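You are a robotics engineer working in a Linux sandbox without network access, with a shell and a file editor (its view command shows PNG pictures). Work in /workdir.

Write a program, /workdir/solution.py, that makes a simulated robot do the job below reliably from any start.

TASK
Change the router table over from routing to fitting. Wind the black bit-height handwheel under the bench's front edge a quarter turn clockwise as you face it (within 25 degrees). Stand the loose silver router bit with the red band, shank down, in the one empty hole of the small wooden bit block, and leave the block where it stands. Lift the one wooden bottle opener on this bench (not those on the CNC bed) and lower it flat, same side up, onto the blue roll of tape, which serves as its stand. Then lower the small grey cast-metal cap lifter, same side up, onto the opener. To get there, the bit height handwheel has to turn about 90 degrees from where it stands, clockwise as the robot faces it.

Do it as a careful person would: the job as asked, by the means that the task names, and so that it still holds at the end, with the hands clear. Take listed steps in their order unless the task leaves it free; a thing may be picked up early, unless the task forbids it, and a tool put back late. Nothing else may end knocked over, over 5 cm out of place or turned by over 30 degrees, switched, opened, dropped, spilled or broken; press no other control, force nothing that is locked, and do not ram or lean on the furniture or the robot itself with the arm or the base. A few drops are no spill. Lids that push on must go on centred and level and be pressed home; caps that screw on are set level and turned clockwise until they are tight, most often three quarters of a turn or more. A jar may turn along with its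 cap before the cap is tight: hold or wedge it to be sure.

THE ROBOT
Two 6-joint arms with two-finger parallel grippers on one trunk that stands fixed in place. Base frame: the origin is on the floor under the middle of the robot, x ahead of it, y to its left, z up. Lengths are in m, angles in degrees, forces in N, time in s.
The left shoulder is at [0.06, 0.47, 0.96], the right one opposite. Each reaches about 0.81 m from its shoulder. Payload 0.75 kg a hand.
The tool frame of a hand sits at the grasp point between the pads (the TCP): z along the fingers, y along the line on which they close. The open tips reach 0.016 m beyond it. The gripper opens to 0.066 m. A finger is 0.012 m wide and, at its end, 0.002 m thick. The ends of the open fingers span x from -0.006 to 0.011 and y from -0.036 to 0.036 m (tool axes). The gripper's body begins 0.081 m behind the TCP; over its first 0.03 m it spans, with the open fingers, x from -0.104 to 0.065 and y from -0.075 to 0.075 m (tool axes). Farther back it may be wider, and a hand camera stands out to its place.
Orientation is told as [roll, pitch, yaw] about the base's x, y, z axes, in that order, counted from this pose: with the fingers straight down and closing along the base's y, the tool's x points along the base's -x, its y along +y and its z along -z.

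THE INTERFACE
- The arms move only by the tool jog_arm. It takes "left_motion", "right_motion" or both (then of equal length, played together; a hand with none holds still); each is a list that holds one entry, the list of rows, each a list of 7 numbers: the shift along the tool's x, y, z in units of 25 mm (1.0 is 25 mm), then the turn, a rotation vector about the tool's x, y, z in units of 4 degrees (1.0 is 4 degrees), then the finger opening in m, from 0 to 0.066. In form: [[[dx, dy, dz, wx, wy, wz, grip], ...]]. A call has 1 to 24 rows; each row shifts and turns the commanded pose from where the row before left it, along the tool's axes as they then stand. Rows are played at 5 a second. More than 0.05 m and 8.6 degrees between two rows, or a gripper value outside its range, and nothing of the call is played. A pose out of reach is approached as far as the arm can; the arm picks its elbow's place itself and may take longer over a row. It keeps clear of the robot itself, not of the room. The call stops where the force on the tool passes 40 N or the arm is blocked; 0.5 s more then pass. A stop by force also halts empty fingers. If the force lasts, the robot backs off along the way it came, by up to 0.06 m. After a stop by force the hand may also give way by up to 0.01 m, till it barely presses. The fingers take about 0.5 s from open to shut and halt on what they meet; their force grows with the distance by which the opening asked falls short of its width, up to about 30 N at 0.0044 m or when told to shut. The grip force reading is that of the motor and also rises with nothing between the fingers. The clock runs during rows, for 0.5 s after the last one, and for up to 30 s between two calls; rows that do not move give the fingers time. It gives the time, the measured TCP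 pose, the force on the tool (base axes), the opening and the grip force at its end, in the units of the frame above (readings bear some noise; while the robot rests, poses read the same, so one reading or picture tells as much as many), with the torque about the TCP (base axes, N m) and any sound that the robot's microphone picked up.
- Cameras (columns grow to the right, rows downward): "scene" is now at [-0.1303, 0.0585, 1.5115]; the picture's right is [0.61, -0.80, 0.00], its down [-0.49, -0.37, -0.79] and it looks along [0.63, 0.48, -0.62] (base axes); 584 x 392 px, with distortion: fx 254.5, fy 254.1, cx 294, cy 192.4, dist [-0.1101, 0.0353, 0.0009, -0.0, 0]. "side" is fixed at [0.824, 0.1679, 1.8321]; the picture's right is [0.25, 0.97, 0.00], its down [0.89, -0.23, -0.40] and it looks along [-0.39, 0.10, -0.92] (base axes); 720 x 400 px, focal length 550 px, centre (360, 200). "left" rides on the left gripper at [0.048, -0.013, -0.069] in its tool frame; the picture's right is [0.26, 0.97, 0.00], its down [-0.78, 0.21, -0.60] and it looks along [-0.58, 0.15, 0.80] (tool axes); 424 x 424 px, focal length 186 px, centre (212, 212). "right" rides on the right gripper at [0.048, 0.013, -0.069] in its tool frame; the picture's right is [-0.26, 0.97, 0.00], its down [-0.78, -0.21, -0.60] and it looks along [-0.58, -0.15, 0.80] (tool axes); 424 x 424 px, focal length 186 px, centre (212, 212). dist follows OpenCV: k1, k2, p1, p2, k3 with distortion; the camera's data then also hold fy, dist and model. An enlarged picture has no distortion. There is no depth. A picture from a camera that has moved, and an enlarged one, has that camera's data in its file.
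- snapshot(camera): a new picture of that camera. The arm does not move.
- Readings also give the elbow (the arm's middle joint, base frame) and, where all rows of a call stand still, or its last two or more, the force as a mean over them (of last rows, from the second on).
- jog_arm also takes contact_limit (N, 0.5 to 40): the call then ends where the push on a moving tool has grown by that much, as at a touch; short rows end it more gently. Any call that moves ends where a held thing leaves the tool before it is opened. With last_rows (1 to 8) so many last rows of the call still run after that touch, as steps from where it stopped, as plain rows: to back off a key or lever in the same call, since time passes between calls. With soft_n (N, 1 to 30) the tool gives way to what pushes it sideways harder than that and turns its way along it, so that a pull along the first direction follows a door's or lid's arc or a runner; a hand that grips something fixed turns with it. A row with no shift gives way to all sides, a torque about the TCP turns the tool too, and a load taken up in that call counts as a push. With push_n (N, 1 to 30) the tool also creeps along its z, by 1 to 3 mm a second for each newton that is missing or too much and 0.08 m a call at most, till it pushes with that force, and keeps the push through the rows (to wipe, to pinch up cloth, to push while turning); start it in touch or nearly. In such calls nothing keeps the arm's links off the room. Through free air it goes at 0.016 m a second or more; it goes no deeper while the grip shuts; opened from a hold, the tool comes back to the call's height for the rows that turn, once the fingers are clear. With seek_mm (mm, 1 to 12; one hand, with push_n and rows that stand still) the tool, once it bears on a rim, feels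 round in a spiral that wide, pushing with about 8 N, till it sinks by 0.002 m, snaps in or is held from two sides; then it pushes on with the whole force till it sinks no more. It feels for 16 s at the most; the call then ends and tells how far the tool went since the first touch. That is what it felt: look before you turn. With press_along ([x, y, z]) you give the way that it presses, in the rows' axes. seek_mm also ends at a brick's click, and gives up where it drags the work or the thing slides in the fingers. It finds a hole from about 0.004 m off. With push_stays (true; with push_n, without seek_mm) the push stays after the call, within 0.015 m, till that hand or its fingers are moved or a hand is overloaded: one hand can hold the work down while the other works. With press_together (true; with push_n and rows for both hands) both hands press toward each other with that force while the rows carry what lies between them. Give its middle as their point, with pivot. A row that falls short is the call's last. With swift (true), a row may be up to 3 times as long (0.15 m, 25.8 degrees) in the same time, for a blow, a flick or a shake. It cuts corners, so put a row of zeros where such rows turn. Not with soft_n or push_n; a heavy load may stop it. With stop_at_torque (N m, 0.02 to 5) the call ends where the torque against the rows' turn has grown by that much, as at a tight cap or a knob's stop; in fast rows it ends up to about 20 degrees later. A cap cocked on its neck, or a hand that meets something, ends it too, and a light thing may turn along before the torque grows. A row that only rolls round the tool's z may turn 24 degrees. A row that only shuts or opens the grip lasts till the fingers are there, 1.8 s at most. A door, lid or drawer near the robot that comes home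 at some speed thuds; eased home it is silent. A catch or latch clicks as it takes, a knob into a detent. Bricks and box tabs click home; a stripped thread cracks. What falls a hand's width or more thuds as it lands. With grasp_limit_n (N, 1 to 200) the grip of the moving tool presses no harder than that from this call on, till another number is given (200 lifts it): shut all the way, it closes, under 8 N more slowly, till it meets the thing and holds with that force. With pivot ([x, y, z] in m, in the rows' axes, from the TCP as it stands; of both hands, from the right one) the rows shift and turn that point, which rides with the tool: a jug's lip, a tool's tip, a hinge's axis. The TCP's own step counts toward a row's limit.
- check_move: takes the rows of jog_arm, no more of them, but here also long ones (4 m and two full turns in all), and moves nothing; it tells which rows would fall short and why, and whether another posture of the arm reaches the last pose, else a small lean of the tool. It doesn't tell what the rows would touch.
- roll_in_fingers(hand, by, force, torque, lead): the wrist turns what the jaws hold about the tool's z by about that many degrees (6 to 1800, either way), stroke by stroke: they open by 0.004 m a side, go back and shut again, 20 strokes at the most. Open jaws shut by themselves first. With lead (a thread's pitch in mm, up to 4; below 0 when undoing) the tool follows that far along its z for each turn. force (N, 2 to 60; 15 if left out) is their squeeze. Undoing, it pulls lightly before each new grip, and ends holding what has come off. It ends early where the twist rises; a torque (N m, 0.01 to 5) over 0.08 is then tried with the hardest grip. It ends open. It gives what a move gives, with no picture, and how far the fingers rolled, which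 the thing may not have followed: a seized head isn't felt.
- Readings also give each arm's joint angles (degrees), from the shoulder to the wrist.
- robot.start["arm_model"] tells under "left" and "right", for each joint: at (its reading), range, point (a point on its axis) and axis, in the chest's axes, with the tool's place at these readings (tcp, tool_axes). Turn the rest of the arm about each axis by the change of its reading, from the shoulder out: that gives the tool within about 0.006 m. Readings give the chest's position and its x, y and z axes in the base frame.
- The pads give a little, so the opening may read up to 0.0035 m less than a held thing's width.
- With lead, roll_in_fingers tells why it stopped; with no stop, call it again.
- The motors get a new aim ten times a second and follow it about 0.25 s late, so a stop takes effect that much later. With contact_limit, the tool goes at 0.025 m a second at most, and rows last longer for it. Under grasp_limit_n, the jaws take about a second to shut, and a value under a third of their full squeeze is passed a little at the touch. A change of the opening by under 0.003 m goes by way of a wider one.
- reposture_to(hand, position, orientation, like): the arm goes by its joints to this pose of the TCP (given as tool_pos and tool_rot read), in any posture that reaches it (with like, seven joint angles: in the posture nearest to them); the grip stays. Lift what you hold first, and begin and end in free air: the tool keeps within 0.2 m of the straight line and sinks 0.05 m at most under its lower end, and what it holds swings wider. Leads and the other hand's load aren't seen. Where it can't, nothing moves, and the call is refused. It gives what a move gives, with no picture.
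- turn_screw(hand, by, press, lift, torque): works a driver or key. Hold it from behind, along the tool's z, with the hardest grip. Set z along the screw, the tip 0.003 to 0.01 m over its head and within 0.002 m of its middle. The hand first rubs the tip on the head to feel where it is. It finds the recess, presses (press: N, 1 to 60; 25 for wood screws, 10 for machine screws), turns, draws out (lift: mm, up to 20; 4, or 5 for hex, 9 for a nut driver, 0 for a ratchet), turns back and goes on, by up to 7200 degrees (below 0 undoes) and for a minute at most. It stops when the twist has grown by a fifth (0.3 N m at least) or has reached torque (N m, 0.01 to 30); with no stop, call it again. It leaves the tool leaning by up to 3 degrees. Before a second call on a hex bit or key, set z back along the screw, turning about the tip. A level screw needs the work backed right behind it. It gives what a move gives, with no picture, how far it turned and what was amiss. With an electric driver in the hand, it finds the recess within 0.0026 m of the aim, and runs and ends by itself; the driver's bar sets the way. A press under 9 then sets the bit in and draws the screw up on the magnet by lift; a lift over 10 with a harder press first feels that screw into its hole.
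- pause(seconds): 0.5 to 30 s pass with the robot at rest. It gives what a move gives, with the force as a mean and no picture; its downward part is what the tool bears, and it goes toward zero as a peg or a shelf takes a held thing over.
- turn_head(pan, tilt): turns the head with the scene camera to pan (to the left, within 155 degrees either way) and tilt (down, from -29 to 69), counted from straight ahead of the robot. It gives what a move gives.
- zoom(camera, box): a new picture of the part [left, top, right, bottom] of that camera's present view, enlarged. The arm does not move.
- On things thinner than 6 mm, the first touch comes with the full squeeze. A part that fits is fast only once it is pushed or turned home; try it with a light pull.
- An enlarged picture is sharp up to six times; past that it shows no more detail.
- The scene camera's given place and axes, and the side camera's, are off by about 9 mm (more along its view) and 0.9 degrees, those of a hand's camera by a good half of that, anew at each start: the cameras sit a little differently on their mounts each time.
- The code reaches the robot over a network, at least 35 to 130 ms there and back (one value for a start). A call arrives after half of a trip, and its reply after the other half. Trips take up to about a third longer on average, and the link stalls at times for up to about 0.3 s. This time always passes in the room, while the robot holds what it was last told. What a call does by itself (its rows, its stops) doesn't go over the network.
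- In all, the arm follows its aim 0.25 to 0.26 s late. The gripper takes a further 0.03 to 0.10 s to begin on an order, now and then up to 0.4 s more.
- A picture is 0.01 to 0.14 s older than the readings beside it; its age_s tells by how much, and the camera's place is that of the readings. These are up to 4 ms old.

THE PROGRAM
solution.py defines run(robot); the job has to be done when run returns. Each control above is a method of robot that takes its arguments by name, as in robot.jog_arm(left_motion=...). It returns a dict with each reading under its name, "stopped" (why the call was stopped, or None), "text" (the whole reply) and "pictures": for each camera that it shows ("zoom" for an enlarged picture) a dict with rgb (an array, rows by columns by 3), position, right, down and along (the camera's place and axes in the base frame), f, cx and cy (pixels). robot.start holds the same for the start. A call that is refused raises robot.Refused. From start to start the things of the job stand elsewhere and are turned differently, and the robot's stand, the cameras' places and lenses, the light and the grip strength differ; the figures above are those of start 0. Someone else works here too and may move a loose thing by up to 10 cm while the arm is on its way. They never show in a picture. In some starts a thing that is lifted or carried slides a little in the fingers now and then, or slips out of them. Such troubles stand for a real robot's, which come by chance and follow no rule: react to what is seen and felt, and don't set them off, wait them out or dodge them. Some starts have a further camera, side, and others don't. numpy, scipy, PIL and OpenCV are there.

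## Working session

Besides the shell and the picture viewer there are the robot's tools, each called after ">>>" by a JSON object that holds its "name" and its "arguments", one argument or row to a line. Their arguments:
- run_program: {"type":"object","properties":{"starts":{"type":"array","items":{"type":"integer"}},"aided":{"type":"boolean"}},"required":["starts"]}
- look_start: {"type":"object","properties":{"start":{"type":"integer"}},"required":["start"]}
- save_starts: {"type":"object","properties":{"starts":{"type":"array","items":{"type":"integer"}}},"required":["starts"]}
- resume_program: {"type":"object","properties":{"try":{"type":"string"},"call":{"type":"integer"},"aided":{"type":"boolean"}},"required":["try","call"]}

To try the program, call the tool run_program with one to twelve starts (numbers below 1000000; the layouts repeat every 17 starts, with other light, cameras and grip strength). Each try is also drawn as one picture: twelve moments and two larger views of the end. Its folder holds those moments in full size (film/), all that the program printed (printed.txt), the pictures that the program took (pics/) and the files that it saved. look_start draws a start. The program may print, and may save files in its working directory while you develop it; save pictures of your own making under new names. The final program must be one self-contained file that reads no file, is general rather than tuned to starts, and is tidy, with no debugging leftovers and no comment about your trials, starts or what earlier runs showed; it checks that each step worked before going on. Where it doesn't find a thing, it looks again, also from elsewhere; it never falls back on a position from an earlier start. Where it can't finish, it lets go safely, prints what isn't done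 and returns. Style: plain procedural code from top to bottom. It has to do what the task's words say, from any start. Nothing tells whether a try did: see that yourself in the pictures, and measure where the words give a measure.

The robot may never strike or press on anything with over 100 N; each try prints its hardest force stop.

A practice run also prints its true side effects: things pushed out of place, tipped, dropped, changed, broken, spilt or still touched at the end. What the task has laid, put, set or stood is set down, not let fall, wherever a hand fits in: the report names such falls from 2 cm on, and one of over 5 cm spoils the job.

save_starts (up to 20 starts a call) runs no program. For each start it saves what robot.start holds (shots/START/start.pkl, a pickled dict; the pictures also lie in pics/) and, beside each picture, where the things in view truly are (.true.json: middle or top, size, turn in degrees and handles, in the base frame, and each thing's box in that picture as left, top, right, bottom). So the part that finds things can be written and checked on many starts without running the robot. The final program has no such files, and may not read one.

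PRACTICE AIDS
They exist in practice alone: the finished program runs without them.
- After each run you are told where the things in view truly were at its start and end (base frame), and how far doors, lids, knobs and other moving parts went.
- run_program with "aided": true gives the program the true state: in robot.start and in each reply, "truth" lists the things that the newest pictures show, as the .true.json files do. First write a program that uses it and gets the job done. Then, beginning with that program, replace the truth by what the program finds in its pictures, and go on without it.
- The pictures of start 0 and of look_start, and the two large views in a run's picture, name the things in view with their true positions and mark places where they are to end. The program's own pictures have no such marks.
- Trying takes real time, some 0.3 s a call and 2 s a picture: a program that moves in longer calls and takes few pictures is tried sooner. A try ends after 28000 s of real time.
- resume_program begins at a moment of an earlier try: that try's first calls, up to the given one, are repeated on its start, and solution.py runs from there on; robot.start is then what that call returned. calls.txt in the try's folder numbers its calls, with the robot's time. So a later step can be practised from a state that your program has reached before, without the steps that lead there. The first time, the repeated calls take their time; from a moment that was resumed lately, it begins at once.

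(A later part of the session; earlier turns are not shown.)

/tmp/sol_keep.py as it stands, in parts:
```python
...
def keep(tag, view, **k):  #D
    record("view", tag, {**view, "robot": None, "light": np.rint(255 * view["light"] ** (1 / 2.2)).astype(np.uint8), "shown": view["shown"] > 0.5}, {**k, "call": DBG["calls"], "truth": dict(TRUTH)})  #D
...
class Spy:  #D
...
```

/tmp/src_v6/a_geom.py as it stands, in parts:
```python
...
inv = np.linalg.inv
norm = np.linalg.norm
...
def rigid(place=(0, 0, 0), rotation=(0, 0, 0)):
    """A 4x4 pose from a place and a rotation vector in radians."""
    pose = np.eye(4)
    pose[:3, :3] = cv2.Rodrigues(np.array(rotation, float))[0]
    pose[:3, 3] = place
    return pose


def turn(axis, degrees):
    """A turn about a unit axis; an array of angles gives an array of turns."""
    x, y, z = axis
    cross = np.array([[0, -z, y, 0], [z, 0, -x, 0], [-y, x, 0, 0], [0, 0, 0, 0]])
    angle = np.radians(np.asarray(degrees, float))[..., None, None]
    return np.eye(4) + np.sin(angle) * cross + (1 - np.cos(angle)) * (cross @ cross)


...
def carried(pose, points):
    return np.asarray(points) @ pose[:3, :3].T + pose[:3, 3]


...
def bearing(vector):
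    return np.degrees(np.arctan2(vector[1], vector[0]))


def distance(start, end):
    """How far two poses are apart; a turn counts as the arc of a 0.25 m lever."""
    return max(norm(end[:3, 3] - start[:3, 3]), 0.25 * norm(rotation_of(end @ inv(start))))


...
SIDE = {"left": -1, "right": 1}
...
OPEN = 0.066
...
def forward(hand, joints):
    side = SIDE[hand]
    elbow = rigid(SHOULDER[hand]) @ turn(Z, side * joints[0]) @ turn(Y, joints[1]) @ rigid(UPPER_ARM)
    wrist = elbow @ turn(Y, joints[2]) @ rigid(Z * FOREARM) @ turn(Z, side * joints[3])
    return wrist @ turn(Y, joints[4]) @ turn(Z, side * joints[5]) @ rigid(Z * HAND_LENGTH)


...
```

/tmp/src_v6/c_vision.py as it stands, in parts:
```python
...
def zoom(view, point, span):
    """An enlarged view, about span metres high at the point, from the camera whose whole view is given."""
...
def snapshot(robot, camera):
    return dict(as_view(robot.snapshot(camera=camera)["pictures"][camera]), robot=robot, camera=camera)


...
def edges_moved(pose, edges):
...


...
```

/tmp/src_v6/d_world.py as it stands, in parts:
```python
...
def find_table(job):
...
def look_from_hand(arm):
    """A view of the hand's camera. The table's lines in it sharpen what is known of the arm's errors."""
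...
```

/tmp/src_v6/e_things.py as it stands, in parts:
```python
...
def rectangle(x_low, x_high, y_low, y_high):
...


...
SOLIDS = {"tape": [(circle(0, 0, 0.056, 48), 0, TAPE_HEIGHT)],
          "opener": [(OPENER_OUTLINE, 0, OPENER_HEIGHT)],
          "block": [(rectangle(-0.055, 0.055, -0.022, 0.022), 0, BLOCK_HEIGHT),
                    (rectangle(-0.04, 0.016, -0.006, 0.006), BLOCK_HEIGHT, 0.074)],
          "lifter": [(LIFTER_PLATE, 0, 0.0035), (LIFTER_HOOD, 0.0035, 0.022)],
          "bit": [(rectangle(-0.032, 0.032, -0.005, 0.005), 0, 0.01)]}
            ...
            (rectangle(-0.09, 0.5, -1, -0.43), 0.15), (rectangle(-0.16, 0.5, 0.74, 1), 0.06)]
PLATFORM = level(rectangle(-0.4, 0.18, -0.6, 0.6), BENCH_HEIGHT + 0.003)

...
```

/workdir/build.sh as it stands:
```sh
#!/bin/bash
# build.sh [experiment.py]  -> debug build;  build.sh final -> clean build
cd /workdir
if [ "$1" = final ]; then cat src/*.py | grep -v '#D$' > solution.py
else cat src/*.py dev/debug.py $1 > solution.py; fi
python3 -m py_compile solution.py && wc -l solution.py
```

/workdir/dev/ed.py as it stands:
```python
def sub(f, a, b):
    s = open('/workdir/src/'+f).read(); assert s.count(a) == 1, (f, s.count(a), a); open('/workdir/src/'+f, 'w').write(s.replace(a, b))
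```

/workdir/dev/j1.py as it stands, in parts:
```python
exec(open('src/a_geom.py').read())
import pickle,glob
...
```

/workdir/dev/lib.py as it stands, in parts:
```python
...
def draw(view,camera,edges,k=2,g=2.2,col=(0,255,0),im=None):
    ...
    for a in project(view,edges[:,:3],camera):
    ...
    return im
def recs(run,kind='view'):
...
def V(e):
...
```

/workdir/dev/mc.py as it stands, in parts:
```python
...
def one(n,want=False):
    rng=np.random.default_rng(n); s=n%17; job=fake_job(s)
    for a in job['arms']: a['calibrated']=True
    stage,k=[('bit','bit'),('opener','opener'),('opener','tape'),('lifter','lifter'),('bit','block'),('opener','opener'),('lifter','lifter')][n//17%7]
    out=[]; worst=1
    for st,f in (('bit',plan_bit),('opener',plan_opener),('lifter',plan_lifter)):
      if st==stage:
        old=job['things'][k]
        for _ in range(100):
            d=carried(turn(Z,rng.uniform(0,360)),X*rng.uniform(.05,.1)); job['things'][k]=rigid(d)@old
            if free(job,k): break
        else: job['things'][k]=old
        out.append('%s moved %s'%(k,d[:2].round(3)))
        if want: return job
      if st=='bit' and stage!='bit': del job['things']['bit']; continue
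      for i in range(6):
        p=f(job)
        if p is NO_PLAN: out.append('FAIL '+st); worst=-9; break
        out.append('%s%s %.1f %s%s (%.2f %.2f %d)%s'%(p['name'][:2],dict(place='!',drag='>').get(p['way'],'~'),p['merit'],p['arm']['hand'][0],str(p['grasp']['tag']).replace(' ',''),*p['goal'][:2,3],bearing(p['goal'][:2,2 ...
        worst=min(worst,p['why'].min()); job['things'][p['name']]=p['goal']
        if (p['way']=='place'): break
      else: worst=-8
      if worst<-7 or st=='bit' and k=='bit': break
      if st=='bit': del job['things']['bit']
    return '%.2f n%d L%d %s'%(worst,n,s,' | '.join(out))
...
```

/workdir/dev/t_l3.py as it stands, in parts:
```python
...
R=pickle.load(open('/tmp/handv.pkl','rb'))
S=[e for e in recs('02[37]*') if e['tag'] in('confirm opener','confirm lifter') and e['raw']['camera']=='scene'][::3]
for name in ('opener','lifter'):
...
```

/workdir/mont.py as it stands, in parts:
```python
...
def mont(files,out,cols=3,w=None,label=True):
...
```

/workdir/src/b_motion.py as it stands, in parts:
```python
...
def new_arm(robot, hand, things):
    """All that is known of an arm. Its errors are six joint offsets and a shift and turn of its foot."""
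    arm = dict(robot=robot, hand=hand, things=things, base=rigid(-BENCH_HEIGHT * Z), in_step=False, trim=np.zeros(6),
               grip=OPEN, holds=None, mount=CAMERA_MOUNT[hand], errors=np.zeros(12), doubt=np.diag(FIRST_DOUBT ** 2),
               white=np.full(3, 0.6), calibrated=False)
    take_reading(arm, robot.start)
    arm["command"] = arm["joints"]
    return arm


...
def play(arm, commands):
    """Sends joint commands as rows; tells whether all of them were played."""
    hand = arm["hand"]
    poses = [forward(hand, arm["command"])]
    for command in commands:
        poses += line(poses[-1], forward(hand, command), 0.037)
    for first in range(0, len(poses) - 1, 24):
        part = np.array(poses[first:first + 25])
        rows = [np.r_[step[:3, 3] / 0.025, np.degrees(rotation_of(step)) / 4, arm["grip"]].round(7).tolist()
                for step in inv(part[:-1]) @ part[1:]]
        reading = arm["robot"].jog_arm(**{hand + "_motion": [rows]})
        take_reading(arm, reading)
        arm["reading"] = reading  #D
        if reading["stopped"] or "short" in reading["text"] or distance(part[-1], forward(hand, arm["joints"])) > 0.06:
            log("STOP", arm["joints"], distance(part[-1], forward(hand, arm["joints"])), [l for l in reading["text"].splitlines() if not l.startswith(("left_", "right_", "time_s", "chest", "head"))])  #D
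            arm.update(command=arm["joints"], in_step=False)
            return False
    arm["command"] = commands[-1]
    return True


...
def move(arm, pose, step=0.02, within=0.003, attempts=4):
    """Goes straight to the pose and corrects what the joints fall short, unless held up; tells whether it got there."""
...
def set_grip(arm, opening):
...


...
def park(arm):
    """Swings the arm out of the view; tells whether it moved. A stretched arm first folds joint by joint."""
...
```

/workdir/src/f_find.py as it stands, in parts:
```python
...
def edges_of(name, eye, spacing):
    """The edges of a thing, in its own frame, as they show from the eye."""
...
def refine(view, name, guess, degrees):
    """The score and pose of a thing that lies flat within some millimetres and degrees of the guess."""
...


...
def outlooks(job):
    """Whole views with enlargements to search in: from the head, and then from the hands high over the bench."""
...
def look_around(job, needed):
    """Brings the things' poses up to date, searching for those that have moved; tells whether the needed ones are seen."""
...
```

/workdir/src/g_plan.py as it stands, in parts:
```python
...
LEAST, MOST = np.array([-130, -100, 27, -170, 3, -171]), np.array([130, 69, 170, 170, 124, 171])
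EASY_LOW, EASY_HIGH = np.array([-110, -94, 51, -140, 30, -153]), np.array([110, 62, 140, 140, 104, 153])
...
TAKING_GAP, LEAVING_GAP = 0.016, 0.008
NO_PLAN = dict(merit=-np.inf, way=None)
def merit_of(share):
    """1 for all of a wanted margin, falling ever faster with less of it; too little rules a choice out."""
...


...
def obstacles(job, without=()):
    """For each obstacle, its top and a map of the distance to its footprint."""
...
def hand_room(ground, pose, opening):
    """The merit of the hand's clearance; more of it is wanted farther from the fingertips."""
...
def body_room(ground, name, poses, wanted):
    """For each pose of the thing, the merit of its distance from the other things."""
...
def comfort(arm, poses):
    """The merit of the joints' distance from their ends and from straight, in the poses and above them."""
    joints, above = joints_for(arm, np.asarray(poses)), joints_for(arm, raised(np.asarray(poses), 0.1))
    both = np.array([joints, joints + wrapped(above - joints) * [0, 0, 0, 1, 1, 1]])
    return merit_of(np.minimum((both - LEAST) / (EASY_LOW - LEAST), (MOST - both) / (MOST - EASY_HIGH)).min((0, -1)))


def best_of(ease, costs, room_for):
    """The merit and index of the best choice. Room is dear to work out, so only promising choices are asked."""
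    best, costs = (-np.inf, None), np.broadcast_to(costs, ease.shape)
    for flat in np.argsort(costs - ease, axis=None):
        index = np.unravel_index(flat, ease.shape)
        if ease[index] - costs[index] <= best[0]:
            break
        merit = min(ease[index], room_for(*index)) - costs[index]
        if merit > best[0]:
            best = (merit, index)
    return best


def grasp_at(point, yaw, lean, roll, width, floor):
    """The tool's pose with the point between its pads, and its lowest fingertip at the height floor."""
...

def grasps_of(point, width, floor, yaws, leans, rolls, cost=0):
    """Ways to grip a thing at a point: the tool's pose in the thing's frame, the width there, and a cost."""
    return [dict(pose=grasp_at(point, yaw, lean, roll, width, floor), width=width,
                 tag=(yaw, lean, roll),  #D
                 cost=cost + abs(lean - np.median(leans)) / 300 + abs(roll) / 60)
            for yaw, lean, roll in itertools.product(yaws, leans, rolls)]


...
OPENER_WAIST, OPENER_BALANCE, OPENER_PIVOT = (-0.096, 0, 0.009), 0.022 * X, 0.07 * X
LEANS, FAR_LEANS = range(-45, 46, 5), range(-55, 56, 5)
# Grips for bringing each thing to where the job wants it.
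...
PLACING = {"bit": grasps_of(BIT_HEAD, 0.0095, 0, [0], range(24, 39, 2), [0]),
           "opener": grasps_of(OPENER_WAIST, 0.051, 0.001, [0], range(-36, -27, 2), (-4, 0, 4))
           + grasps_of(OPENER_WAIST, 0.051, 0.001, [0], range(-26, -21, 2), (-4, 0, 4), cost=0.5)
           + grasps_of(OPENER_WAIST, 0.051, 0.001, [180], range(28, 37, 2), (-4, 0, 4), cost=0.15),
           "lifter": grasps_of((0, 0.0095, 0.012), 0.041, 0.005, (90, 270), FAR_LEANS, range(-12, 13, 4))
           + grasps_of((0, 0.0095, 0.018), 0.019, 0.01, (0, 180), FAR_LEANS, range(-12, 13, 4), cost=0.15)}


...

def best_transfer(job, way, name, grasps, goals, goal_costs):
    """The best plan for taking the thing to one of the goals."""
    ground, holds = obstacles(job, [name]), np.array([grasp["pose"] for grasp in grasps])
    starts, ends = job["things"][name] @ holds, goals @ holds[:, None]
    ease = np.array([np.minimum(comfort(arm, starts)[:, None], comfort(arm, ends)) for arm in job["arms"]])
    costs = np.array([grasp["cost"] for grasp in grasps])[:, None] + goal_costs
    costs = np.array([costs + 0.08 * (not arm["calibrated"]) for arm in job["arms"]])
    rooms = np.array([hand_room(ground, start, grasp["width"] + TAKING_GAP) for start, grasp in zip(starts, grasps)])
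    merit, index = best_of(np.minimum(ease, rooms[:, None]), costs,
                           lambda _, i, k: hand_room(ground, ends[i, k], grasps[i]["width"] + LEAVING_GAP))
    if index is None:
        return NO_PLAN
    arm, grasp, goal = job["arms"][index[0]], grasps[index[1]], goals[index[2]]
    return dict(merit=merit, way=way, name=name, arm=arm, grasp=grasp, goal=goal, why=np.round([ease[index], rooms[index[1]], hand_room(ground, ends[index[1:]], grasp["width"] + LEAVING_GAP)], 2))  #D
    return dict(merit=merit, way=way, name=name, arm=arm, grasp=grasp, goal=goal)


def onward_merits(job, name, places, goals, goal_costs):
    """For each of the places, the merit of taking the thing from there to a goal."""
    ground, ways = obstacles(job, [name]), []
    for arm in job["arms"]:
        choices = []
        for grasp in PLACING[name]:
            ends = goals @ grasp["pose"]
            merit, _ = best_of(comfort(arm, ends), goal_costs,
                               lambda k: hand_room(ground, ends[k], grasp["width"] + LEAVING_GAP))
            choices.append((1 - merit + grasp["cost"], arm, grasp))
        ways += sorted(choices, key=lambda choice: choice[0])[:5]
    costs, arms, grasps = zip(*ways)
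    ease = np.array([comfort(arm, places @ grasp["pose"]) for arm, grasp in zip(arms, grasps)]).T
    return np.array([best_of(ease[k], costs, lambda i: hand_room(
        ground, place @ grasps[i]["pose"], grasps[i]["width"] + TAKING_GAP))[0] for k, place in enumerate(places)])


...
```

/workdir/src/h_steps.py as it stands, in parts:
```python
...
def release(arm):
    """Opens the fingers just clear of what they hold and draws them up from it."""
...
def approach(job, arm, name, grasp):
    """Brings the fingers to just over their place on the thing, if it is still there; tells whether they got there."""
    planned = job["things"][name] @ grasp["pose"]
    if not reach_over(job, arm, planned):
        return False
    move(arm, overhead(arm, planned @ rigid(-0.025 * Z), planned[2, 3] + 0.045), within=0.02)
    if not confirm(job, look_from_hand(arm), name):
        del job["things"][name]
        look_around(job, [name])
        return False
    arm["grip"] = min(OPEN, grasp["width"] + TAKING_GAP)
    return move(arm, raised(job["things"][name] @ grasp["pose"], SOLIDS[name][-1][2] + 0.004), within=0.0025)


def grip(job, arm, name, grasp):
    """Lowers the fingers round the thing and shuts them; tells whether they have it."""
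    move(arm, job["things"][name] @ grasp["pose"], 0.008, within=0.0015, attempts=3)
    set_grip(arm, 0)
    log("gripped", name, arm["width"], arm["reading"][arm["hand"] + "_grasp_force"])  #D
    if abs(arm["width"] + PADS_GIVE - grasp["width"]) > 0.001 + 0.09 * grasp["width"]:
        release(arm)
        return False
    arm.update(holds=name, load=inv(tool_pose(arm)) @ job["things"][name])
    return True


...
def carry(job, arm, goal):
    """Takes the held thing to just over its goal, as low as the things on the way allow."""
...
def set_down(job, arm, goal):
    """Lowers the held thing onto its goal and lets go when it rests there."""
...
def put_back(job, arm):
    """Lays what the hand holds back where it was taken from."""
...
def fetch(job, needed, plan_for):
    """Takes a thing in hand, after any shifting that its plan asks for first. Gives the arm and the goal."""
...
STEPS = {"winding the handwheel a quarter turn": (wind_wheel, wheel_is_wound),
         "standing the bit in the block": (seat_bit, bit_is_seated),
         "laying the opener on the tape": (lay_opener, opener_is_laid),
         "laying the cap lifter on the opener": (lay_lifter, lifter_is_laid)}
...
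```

```bash
cd /workdir/dev; python3 - <<'E'
from ed import sub
sub('b_motion.py','''        if reading["stopped"] or "short" in reading["text"] or distance(part[-1], forward(hand, arm["joints"])) > 0.06:
''','''        fell_short = "short" in reading["text"]
        if fell_short:
            arm["barred"].append(arm["joints"])
        if fell_short or reading["stopped"] or distance(part[-1], forward(hand, arm["joints"])) > 0.06:
''')
sub('a_geom.py','white=np.full(3, 0.6), calibrated=False)','white=np.full(3, 0.6), calibrated=False, barred=[])')
sub('g_plan.py','''    """The merit of the joints' distance from their ends and from straight, in the poses and above them."""''','''    """The merit of the joints' distance from their ends, in the poses and above them, and from where they got stuck."""''')
sub('g_plan.py','''    return merit_of(np.minimum((both - LEAST) / (EASY_LOW - LEAST), (MOST - both) / (MOST - EASY_HIGH)).min((0, -1)))
''','''    share = np.minimum((both - LEAST) / (EASY_LOW - LEAST), (MOST - both) / (MOST - EASY_HIGH)).min((0, -1))
    return merit_of(share) - sum(abs(joints - stuck).max(-1) < 20 for stuck in arm["barred"])
''')
sub('e_things.py','rectangle(-0.4, 0.18, -0.6, 0.6)','rectangle(-0.4, 0.185, -0.6, 0.6)')
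E
cat > e23.py <<'E'

def run(robot):
    robot = Spy(robot)
    job = dict(robot=robot, things={}, tried=[], undone=list(STEPS))
    job["arms"] = [new_arm(robot, hand, job["things"]) for hand in SIDE]
    for arm in job["arms"]: park(arm)
    find_table(job); look_around(job, list(SOLIDS))
    arm=job["arms"][0]; things=job["things"]
    for skew in (15,25,35,45,55):
        if not look_around(job,["lifter"]): break
        G=grasps_of((0, 0.0095, 0.018), 0.03, 0.01, (skew,-skew,180+skew,180-skew), (-55,-50,-45), [0])
        ground=obstacles(job,["lifter"])
        m=[min(comfort(arm,things["lifter"]@g["pose"]),hand_room(ground,things["lifter"]@g["pose"],0.056))-g["tag"][1]/1000 for g in G]
        g=G[int(np.argmax(m))]
        if max(m)<-1: print('skip',skew); continue
        g["width"]=0.019*np.cos(np.radians(skew))+0.041*np.sin(np.radians(skew))
        if not approach(job,arm,"lifter",g): print('no approach'); continue
        before=things["lifter"]
        move(arm, before @ g["pose"], 0.008, within=0.0015, attempts=3)
        ws=[]
        for k in range(3):
            set_grip(arm,0); ws.append(arm["width"])
            if k!=1: keep("skew",look_from_hand(arm))
            if k<2: set_grip(arm,arm["width"]+0.008)
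        release(arm); park(arm); look_around(job,["lifter"])
        d=inv(before)@things["lifter"]
        print(g["tag"],round(float(max(m)),2),ws,d[:2,3]*1e3,round(bearing(d[:2,0])))
E
cd ..; ./build.sh dev/e23.py
```

```text
1688 solution.pyTraceback (most recent call last):
  File "<stdin>", line 8, in <module>
  File "/workdir/dev/ed.py", line 2, in sub
    s = open('/workdir/src/'+f).read(); assert s.count(a) == 1, (f, s.count(a), a); open('/workdir/src/'+f, 'w').write(s.replace(a, b))
                                               ^^^^^^^^^^^^^^^
AssertionError: ('a_geom.py', 0, 'white=np.full(3, 0.6), calibrated=False)')
```

>>> {"name": "run_program", "arguments": {
  "starts": [1,12],
  "aided": true
}}

```text
start 1: the program ran to its end; ended at 244 s after 198 calls; force stops 0; side effects: none; picture: runs/031_start1/film.png
truly, at the start (base frame, m): bit height handwheel middle [0.475, -0.16, 0.749], turned to -0.0 degrees (shut 0.0, open 360.0); straight bit middle [0.572, 0.143, 0.834], turned 90.0 degrees; fourth bit hole top [0.62, 0.024, 0.838], turned 0.0 degrees; rounded bottle opener middle [0.55, 0.41, 0.839], turned -90.0 degrees; masking tape middle [0.691, 0.345, 0.842], turned -90.0 degrees; cast cap lifter middle [0.669, 0.175, 0.841], turned -30.0 degrees; ball-nose bit middle [0.62, 0.048, 0.871], turned 0.0 degrees; v-groove bit middle [0.62, 0.072, 0.869], turned 0.0 degrees; bit block middle [0.62, 0.06, 0.845], turned -90.0 degrees; end mill middle [0.62, 0.096, 0.871], turned 0.0 degrees
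truly, at the end (base frame, m): bit height handwheel middle [0.475, -0.16, 0.749], turned to -0.0 degrees (shut 0.0, open 360.0); straight bit middle [0.572, 0.143, 0.834], turned 90.0 degrees; fourth bit hole top [0.62, 0.024, 0.838], turned 0.0 degrees; rounded bottle opener middle [0.55, 0.41, 0.839], turned -90.0 degrees; masking tape middle [0.691, 0.345, 0.842], turned -90.0 degrees; cast cap lifter middle [0.685, 0.164, 0.841], turned -9.0 degrees
truly, parts that move: bit height handwheel turns from 0 (shut) to 360 (open) degrees: -0 at the start, -0 to -0 on the way, -0 at the end; outfeed featherboard knob turns from 0 (shut) to 180 (open) degrees: 0 at the start, 0 to 0 on the way, 0 at the end; round-over bit turns from 0 (shut) to 360 (open) degrees: 0 at the start, 0 to 0 on the way, 0 at the end; outfeed featherboard slides from 0 (shut) to 22 (open) mm: 0 at the start, 0 to 0 on the way, 0 at the end; router fence slides from 0 (shut) to 113 (open) mm: 0 at the start, 0 to 0 on the way, 0 at the end; infeed featherboard knob turns from 0 (shut) to 180 (open) degrees: 0 at the start, 0 to 0 on the way, 0 at the end; infeed featherboard slides from 0 (shut) to 22 (open) mm: 0 at the start, 0 to 0 on the way, 0 at the end; guide bearing turns from 0 (shut) to 360 (open) degrees: 0 at the start, 0 to 0 on the way, 0 at the end
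(-15, -45, 0) 0.97 [0.0195, 0.0195, 0.0195] [-1.452   0.9595] -15
(25, -45, 0) 0.82 [0.0195, 0.0195, 0.0195] [4.3177 1.5564] 25
(-35, -45, 0) 1.04 [0.0195, 0.0195, 0.0195] [ 2.162  -2.9403] -34
(45, -55, 0) 0.28 [0.0195, 0.0195, 0.0195] [12.6915  7.391 ] 46
(-55, -50, 0) 0.44 [0.0451, 0.0451, 0.0451] [-0.7625  0.2452] 0

start 12: the program ran to its end; ended at 265 s after 199 calls; force stops 0; side effects: none; picture: runs/031_start12/film.png
truly, at the start (base frame, m): bit height handwheel middle [0.425, -0.31, 0.749], turned to -0.0 degrees (shut 0.0, open 360.0); straight bit middle [0.522, -0.007, 0.834], turned 90.0 degrees; fourth bit hole top [0.57, -0.126, 0.838], turned 0.0 degrees; rounded bottle opener middle [0.5, 0.26, 0.839], turned -90.0 degrees; masking tape middle [0.641, 0.195, 0.842], turned -90.0 degrees; cast cap lifter middle [0.613, 0.052, 0.841], turned -3.0 degrees; v-groove bit middle [0.57, -0.078, 0.869], turned 0.0 degrees; ball-nose bit middle [0.57, -0.102, 0.871], turned 0.0 degrees; end mill middle [0.57, -0.054, 0.871], turned 0.0 degrees; bit block middle [0.57, -0.09, 0.845], turned -90.0 degrees
truly, at the end (base frame, m): bit height handwheel middle [0.425, -0.31, 0.749], turned to -0.0 degrees (shut 0.0, open 360.0); straight bit middle [0.522, -0.007, 0.834], turned 90.0 degrees; fourth bit hole top [0.57, -0.126, 0.838], turned 0.0 degrees; rounded bottle opener middle [0.5, 0.26, 0.839], turned -90.0 degrees; masking tape middle [0.641, 0.195, 0.842], turned -90.0 degrees; cast cap lifter middle [0.629, 0.05, 0.841], turned -5.0 degrees
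truly, parts that move: bit height handwheel turns from 0 (shut) to 360 (open) degrees: -0 at the start, -0 to -0 on the way, -0 at the end; outfeed featherboard knob turns from 0 (shut) to 180 (open) degrees: 0 at the start, 0 to 0 on the way, 0 at the end; outfeed featherboard slides from 0 (shut) to 22 (open) mm: 0 at the start, 0 to 0 on the way, 0 at the end; round-over bit turns from 0 (shut) to 360 (open) degrees: 0 at the start, 0 to 0 on the way, 0 at the end; guide bearing turns from 0 (shut) to 360 (open) degrees: 0 at the start, 0 to 0 on the way, 0 at the end; router fence slides from 0 (shut) to 113 (open) mm: 0 at the start, 0 to 0 on the way, 0 at the end; infeed featherboard knob turns from 0 (shut) to 180 (open) degrees: 0 at the start, 0 to 0 on the way, 0 at the end; infeed featherboard slides from 0 (shut) to 22 (open) mm: 0 at the start, 0 to 0 on the way, 0 at the end
(15, -55, 0) 0.36 [0.0196, 0.0196, 0.0196] [ 2.1578 -0.6139] 16
(-25, -45, 0) 0.64 [0.0196, 0.0194, 0.0194] [-0.3188 -0.1752] -25
(-35, -45, 0) 0.3 [0.0194, 0.0194, 0.0194] [-1.8892 -1.0396] -34
(45, -55, 0) 0.97 [0.0194, 0.0196, 0.0196] [11.9595  7.2175] 43
(-55, -45, 0) -0.9 [0.0452, 0.045, 0.0448] [1.4721 0.2297] -1
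```

```bash
cd /workdir/dev; grep -n "calibrated=False" ../src/*; python3 - <<'E'
from ed import sub
sub('b_motion.py','calibrated=False)','calibrated=False, barred=[])')
sub('g_plan.py','''    """The merit of the joints' distance from their ends and from straight, in the poses and above them."""''','''    """The merit of the joints' distance from their ends, in and above the poses, and from where they got stuck."""''')
sub('g_plan.py','''    return merit_of(np.minimum((both - LEAST) / (EASY_LOW - LEAST), (MOST - both) / (MOST - EASY_HIGH)).min((0, -1)))
''','''    share = np.minimum((both - LEAST) / (EASY_LOW - LEAST), (MOST - both) / (MOST - EASY_HIGH)).min((0, -1))
    return merit_of(share) - sum(abs(joints - stuck).max(-1) < 20 for stuck in arm["barred"])
''')
sub('e_things.py','rectangle(-0.4, 0.18, -0.6, 0.6)','rectangle(-0.4, 0.185, -0.6, 0.6)')
sub('g_plan.py','''    """Ways to grip a thing at a point: the tool's pose in the thing's frame, the width there, and a cost."""
    return [dict(pose=grasp_at(point, yaw, lean, roll, width, floor), width=width,
                 tag=(yaw, lean, roll),  #D
                 cost=cost + abs(lean - np.median(leans)) / 300 + abs(roll) / 60)
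            for yaw, lean, roll in itertools.product(yaws, leans, rolls)]
''','''    """Ways to grip a thing at a point. Fingers that come askew turn a part of the given length square as they shut.

    Each has the tool's pose in the thing's frame and the width between the fingers, before and after that, and a cost."""
    return [dict(pose=grasp_at(point, yaw + skew, lean, roll, width, floor),
                 gape=width * np.cos(np.radians(skew)) + length * abs(np.sin(np.radians(skew))),
                 held=grasp_at(point, yaw, lean, roll, width, floor), width=width,
                 tag=(yaw, lean, roll, skew),  #D
                 cost=cost + abs(lean - np.median(leans)) / 300 + abs(roll) / 60 + (skew / 50) ** 2)
            for yaw, lean, roll, skew in itertools.product(yaws, leans, rolls, skews)]
''')
sub('g_plan.py','def grasps_of(point, width, floor, yaws, leans, rolls, cost=0):','def grasps_of(point, width, floor, yaws, leans, rolls, cost=0, skews=(0,), length=0):')
sub('g_plan.py','''           "lifter": grasps_of((0, 0.0095, 0.012), 0.041, 0.005, (90, 270), FAR_LEANS, range(-12, 13, 4))
           + grasps_of((0, 0.0095, 0.018), 0.019, 0.01, (0, 180), FAR_LEANS, range(-12, 13, 4), cost=0.15)}''','''           "lifter": grasps_of((0, 0.0095, 0.012), 0.041, 0.005, (90, 270), FAR_LEANS, range(-12, 13, 4))
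           + grasps_of((0, 0.0095, 0.018), 0.02, 0.01, (0, 180), FAR_LEANS, range(-12, 13, 6), cost=0.15,
                       skews=(0, -15, 15, -30, 30, -43, 43), length=0.041)}''')
sub('g_plan.py','range(-55, 56, 5)','range(-60, 61, 5)')
sub('g_plan.py','''    ground, holds = obstacles(job, [name]), np.array([grasp["pose"] for grasp in grasps])
    starts, ends = job["things"][name] @ holds, goals @ holds[:, None]
''','''    ground = obstacles(job, [name])
    starts = np.array([job["things"][name] @ grasp["pose"] for grasp in grasps])
    ends = np.array([goals @ grasp["held"] for grasp in grasps])
''')
sub('g_plan.py','hand_room(ground, start, grasp["width"] + TAKING_GAP)','hand_room(ground, start, grasp["gape"] + TAKING_GAP)')
sub('g_plan.py','ends = goals @ grasp["pose"]','ends = goals @ grasp["held"]')
sub('g_plan.py','grasps[i]["width"] + TAKING_GAP','grasps[i]["gape"] + TAKING_GAP')
sub('h_steps.py','min(OPEN, grasp["width"] + TAKING_GAP)','min(OPEN, grasp["gape"] + TAKING_GAP)')
sub('h_steps.py','''    arm.update(holds=name, load''','''    job["things"][name] = job["things"][name] @ grasp["pose"] @ inv(grasp["held"])
    arm.update(holds=name, load''')
E
sed -i "s/('opener','tape'),('lifter','lifter')/('opener','tape'),('opener','lifter')/" mc.py; cd ..; ./build.sh
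N=$(python3 -c "print(*[n for n in range(0,714) if n//17%7 in (3,6)])"); time OMP_NUM_THREADS=1 timeout 570 python3 dev/mc.py $N > /tmp/mc_l.txt; wc -l /tmp/mc_l.txt; sort -n /tmp/mc_l.txt | head -16 | cut -c1-260
```

```text
../src/b_motion.py:14:               white=np.full(3, 0.6), calibrated=False)
1669 solution.py
204 /tmp/mc_l.txt
-9.00 n460 L1 op! 0.6 l(0,-32,0,0) (-0.18 0.27 -29) | lifter moved [0.091 0.01 ] | FAIL lifter
-0.35 n233 L12 op! 0.6 l(0,-32,0,0) (-0.18 0.27 -20) | lifter moved [0.069 0.006] | li! -0.7 l(0,-60,0,0) (-0.18 0.27 17) [-0.35 -0.2  -0.25]
-0.32 n647 L1 lifter moved [ 0.058 -0.072] | li~ -1.1 l(0,-60,0,-15) (-0.23 0.13 14) [-0.22 -0.32  0.14] | op! 0.6 l(0,-32,0,0) (-0.18 0.27 -20) | li! 0.8 l(180,30,0,0) (-0.18 0.27 14)
-0.09 n468 L9 op! 0.7 r(0,-28,0,0) (-0.31 0.27 22) | lifter moved [ 0.026 -0.092] | li! -0.7 r(180,-55,12,15) (-0.31 0.27 103) [-0.09  0.71  1.  ]
-0.02 n420 L12 lifter moved [ 0.07  -0.005] | op! 0.5 l(0,-32,0,0) (-0.18 0.27 10) | li! -0.5 l(0,-55,6,-15) (-0.18 0.27 -3) [ 0.25 -0.02  0.19]
0.05 n55 L4 lifter moved [ 0.046 -0.081] | op! 0.6 l(0,-32,0,0) (-0.16 0.24 -29) | li! -0.5 l(180,-45,-12,-15) (-0.16 0.24 175) [0.35 0.05 1.  ]
0.13 n179 L9 lifter moved [ 0.084 -0.048] | op! 0.8 r(0,-32,0,0) (-0.31 0.27 2) | li! -0.2 r(270,-50,-12,0) (-0.31 0.27 103) [0.19 0.36 0.13]
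0.13 n303 L14 lifter moved [ 0.023 -0.06 ] | op! 0.7 l(0,-32,0,0) (-0.18 0.27 -39) | li! -0.2 l(270,-30,-12,0) (-0.18 0.27 69) [0.67 0.48 0.13]
0.17 n531 L4 lifter moved [ 0.049 -0.083] | op! 0.6 l(0,-32,0,0) (-0.16 0.24 -29) | li! -0.4 l(180,-45,-12,-15) (-0.16 0.24 175) [0.35 0.17 1.  ]
0.22 n111 L9 op! 0.7 r(0,-28,0,0) (-0.31 0.27 22) | lifter moved [0.033 0.048] | li! -0.0 r(270,-35,8,0) (-0.31 0.27 103) [0.25 0.3  0.22]
0.22 n112 L10 op! 0.3 l(0,-28,-4,0) (-0.18 0.36 43) | lifter moved [0.069 0.062] | li! -0.1 l(180,-45,0,0) (-0.18 0.36 -174) [0.22 0.46 1.  ]
0.30 n116 L14 op! 0.6 l(0,-30,0,0) (-0.18 0.27 -9) | lifter moved [ 0.094 -0.026] | li! 0.1 l(270,-45,4,0) (-0.18 0.27 79)
0.32 n352 L12 op! 0.6 l(0,-32,0,0) (-0.18 0.27 -20) | lifter moved [ 0.063 -0.027] | li! -0.6 l(0,-55,12,-30) (-0.18 0.27 -3)
0.35 n349 L9 op! 0.7 r(0,-28,0,0) (-0.31 0.27 22) | lifter moved [ 0.019 -0.059] | li! 0.2 r(90,30,0,0) (-0.31 0.27 93)
0.37 n110 L8 op~ 0.2 l(180,0,0,0) (-0.35 0.51 -108) | op! 0.7 l(0,-30,0,0) (-0.18 0.27 -58) | lifter moved [ 0.069 -0.032] | li! 0.2 l(90,-45,0,0) (-0.18 0.27 -98)
0.37 n184 L14 lifter moved [0.079 0.009] | op! 0.5 l(0,-32,0,0) (-0.18 0.27 11) | li! 0.3 l(270,-35,0,0) (-0.18 0.27 69)
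real	8m39.799s
user	13m36.766s
sys	2m30.616s
```

```bash
cd /workdir/dev; python3 - <<'E'
from ed import sub
s=open('/workdir/src/g_plan.py').read()
a=s.index('def best_transfer'); b=s.index('def onward_merits')
s=s[:a]+'''def best_transfer(job, way, name, grasps, goals, goal_costs):
    """The best plan for taking the thing to one of the goals."""
    ground, plan = obstacles(job, [name]), NO_PLAN
    starts = np.array([job["things"][name] @ grasp["pose"] for grasp in grasps])
    for arm in job["arms"]:
        for grasp, start, ease in zip(grasps, starts, comfort(arm, starts)):
            costs = goal_costs + grasp["cost"] + 0.08 * (not arm["calibrated"])
            if ease - costs.min() <= plan["merit"]:
                continue
            taking, ends = min(ease, hand_room(ground, start, grasp["gape"] + TAKING_GAP)), goals @ grasp["held"]
            merit, index = best_of(np.minimum(comfort(arm, ends), taking), costs,
                                   lambda k: hand_room(ground, ends[k], grasp["width"] + LEAVING_GAP), plan["merit"])
            if index:
                plan = dict(merit=merit, way=way, name=name, arm=arm, grasp=grasp, goal=goals[index])
                plan["why"] = np.round([min(ease, comfort(arm, ends[index])), hand_room(ground, start, grasp["gape"] + TAKING_GAP), hand_room(ground, ends[index], grasp["width"] + LEAVING_GAP)], 2)  #D
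    return plan


'''+s[b:]
open('/workdir/src/g_plan.py','w').write(s)
sub('g_plan.py','def best_of(ease, costs, room_for):','def best_of(ease, costs, room_for, to_beat=-np.inf):')
sub('g_plan.py','best, costs = (-np.inf, None),','best, costs = (to_beat, None),')
E
cd ..; time OMP_NUM_THREADS=1 python3 dev/mc.py 233 647 468 420 55 0 1 2 17 18| cut -c1-230
cat > dev/t_b.py <<'E'
from lib import *
R=[e for e in recs('029_start2002') if e['tag'] in('seek lifter','confirm lifter','wide') and e['call']<460]
pickle.dump(R,open('/tmp/b2002.pkl','wb'))
T=rigid((-.115,.117,0))@turn(Z,177)
ims=[]
for e in R:
    if e['tag']=='wide': continue
    v=V(e); near=norm((e['guess']-T)[:3,3])<.03
    s,p=refine(v,'lifter',T if near else e['guess'],5); print(e['call'],e['tag'],v['camera'],e['guess'][:2,3],round(bearing(e['guess'][:2,0])),near,round(s,2))
    if (near or s>.5) and len(ims)<40:
        eye=carried(inv(p),v['pose'][:3,3]); ims.append(draw(v,v['pose'],edges_moved(p,edges_of('lifter',eye,5*norm(eye)/v['f'])),g=3.2))
mont([ims[0],ims[-1]],'v/a.png',2,800)
E
OMP_NUM_THREADS=1 python3 dev/t_b.py | awk 'NR<14 || /True/ || $NF>0.5' | head -40
```

```text
-0.35 n233 L12 op! 0.6 l(0,-32,0,0) (-0.18 0.27 -20) | lifter moved [0.069 0.006] | li! -0.7 l(0,-60,0,0) (-0.18 0.27 17) [-0.35 -0.2  -0.25]
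-0.32 n647 L1 lifter moved [ 0.058 -0.072] | li~ -1.1 l(0,-60,0,-15) (-0.23 0.13 14) [-0.22 -0.32  0.14] | op! 0.6 l(0,-32,0,0) (-0.18 0.27 -20) | li! 0.8 l(0,-30,0,0) (-0.18 0.27 14)
-0.09 n468 L9 op! 0.7 r(0,-28,0,0) (-0.31 0.27 22) | lifter moved [ 0.026 -0.092] | li! -0.7 r(180,-55,12,15) (-0.31 0.27 103) [-0.09  0.71  1.  ]
-0.02 n420 L12 lifter moved [ 0.07  -0.005] | op! 0.5 l(0,-32,0,0) (-0.18 0.27 10) | li! -0.5 l(0,-55,6,-15) (-0.18 0.27 -3) [ 0.25 -0.02  0.19]
0.05 n55 L4 lifter moved [ 0.046 -0.081] | op! 0.6 l(0,-32,0,0) (-0.16 0.24 -29) | li! -0.5 l(180,-45,-12,-15) (-0.16 0.24 175) [0.35 0.05 1.  ]
0.95 n0 L0 bit moved [-0.041 -0.048] | bi~ 0.7 l(0,0,0,0) (-0.36 0.04 59) | bi! 0.9 l(0,24,0,0) (-0.25 -0.05 -135)
0.87 n1 L1 bit moved [0.06  0.077] | bi~ -0.1 l(180,35,0,0) (-0.36 -0.14 -75) | bi! 0.8 r(0,24,0,0) (-0.25 -0.05 -160)
0.99 n2 L2 bit moved [-0.07  -0.051] | bi~ 0.8 r(0,-10,0,0) (-0.23 -0.23 -75) | bi! 1.0 r(0,30,0,0) (-0.26 -0.05 -89)
1.00 n17 L0 opener moved [-0.064 -0.024] | op! 0.8 l(0,-32,4,0) (-0.18 0.27 -50) | li! 0.7 l(0,30,0,0) (-0.18 0.27 143)
0.79 n18 L1 opener moved [-0.01   0.053] | op! 0.6 l(0,-32,0,0) (-0.18 0.27 -29) | li! 0.7 l(0,-35,0,0) (-0.18 0.27 -29)
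19 seek lifter scene [-0.21   0.125] -168 False 0.95
68 confirm lifter scene [-0.2086  0.124 ] -171 False 0.96
99 confirm lifter scene [-0.2086  0.124 ] -171 False 0.02
103 confirm lifter scene [-0.2086  0.124 ] -171 False 0.01
106 seek lifter scene [-0.1775  0.265 ] 108 False 0.43
158 confirm lifter scene [-0.2086  0.124 ] -171 False 0.01
161 seek lifter scene [-0.1775  0.2675] 96 False 0.38
166 confirm lifter scene [-0.2086  0.124 ] -171 False 0.02
169 seek lifter scene [-0.1775  0.265 ] 108 False 0.38
185 confirm lifter scene [-0.2086  0.124 ] -171 False 0.02
188 confirm lifter scene [-0.2086  0.124 ] -171 False 0.02
191 seek lifter scene [-0.1775  0.2675] 96 False 0.39
212 confirm lifter scene [-0.2086  0.124 ] -171 False 0.02
352 seek lifter scene [-0.125  0.115] 132 True 0.67
354 seek lifter scene [-0.1175  0.125 ] -24 True 0.66
362 seek lifter scene [-0.125  0.115] 132 True 0.7
364 seek lifter scene [-0.1175  0.125 ] -24 True 0.65
370 seek lifter scene [-0.125  0.115] 132 True 0.69
372 seek lifter scene [-0.1175  0.125 ] -24 True 0.65
394 seek lifter right [-0.0775 -0.115 ] 0 False 0.57
398 seek lifter right [-0.0825 -0.12  ] 144 False 0.51
413 seek lifter scene [-0.125  0.115] 132 True 0.69
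415 seek lifter scene [-0.1175  0.125 ] -24 True 0.65
421 seek lifter scene [-0.125  0.115] 132 True 0.65
423 seek lifter scene [-0.1175  0.125 ] -24 True 0.66
real	0m29.842s
user	0m53.740s
sys	0m0.831s
```

View /workdir/v/a.png

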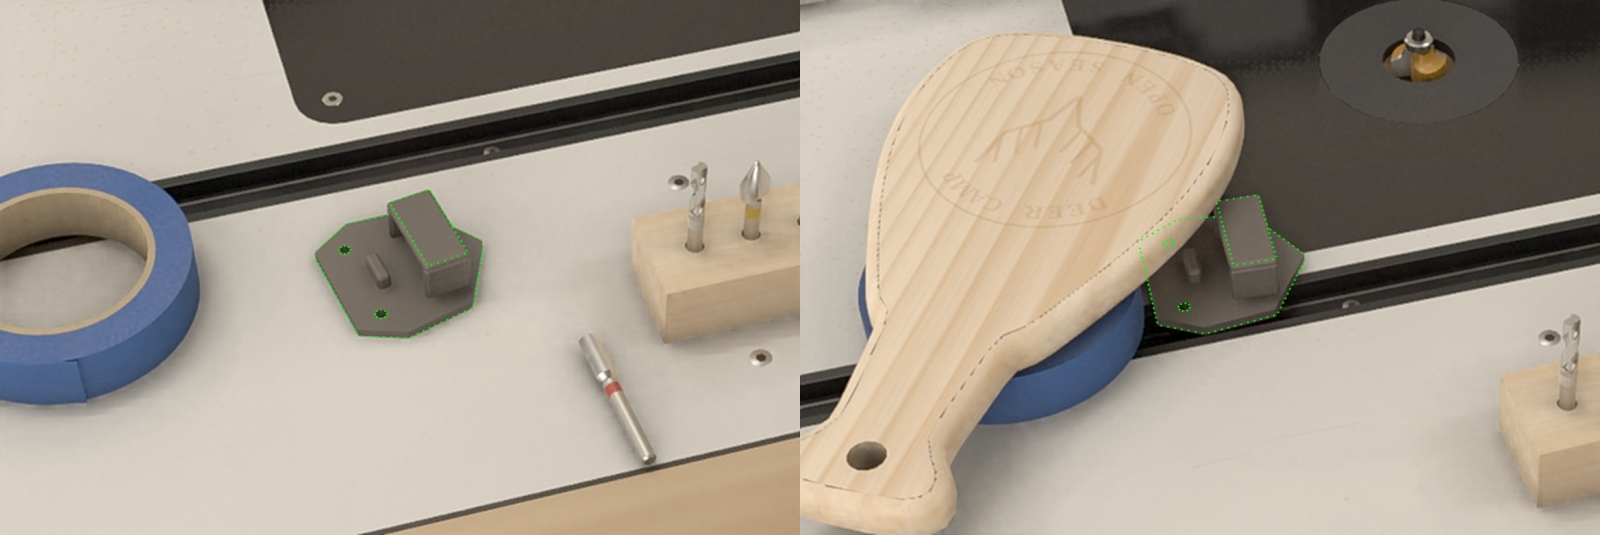

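```bash
cd /workdir/dev; cat > e24.py <<'E'

def run(robot):
    robot = Spy(robot)
    job = dict(robot=robot, things={}, tried=[], undone=list(STEPS))
    job["arms"] = [new_arm(robot, hand, job["things"]) for hand in SIDE]
    for arm in job["arms"]: park(arm)
    find_table(job); look_around(job, list(SOLIDS))
    rng=np.random.default_rng(int(robot.start["pictures"]["scene"]["rgb"].sum()))
    def plan_for(job):
        for _ in range(30):
            goal=rigid((rng.uniform(-.155,-.095),rng.uniform(0.0,.17),0))@turn(Z,rng.uniform(0,360))
            if body_room(obstacles(job,["lifter"]),"lifter",[goal],0.02)[0]<.5: continue
            p=best_transfer(job,"place","lifter",PLACING["lifter"],goal[None],np.zeros(1))
            if p["merit"]>-.3: return p
        return NO_PLAN
    for k in range(4):
        arm,goal=fetch(job,["lifter"],plan_for)
        if arm is None: break
        if carry(job,arm,goal): set_down(job,arm,goal)
        put_back(job,arm); park(arm)
        view,views=next(outlooks(job))
        robot.snapshot(camera="scene")
        for v in views: keep("bw",v,things=dict(job["things"]))
        keep("bc",zoom(view,goal[:3,3],0.22),things=dict(job["things"]))
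E
cd ..; ./build.sh dev/e24.py
```

```text
1693 solution.py
```

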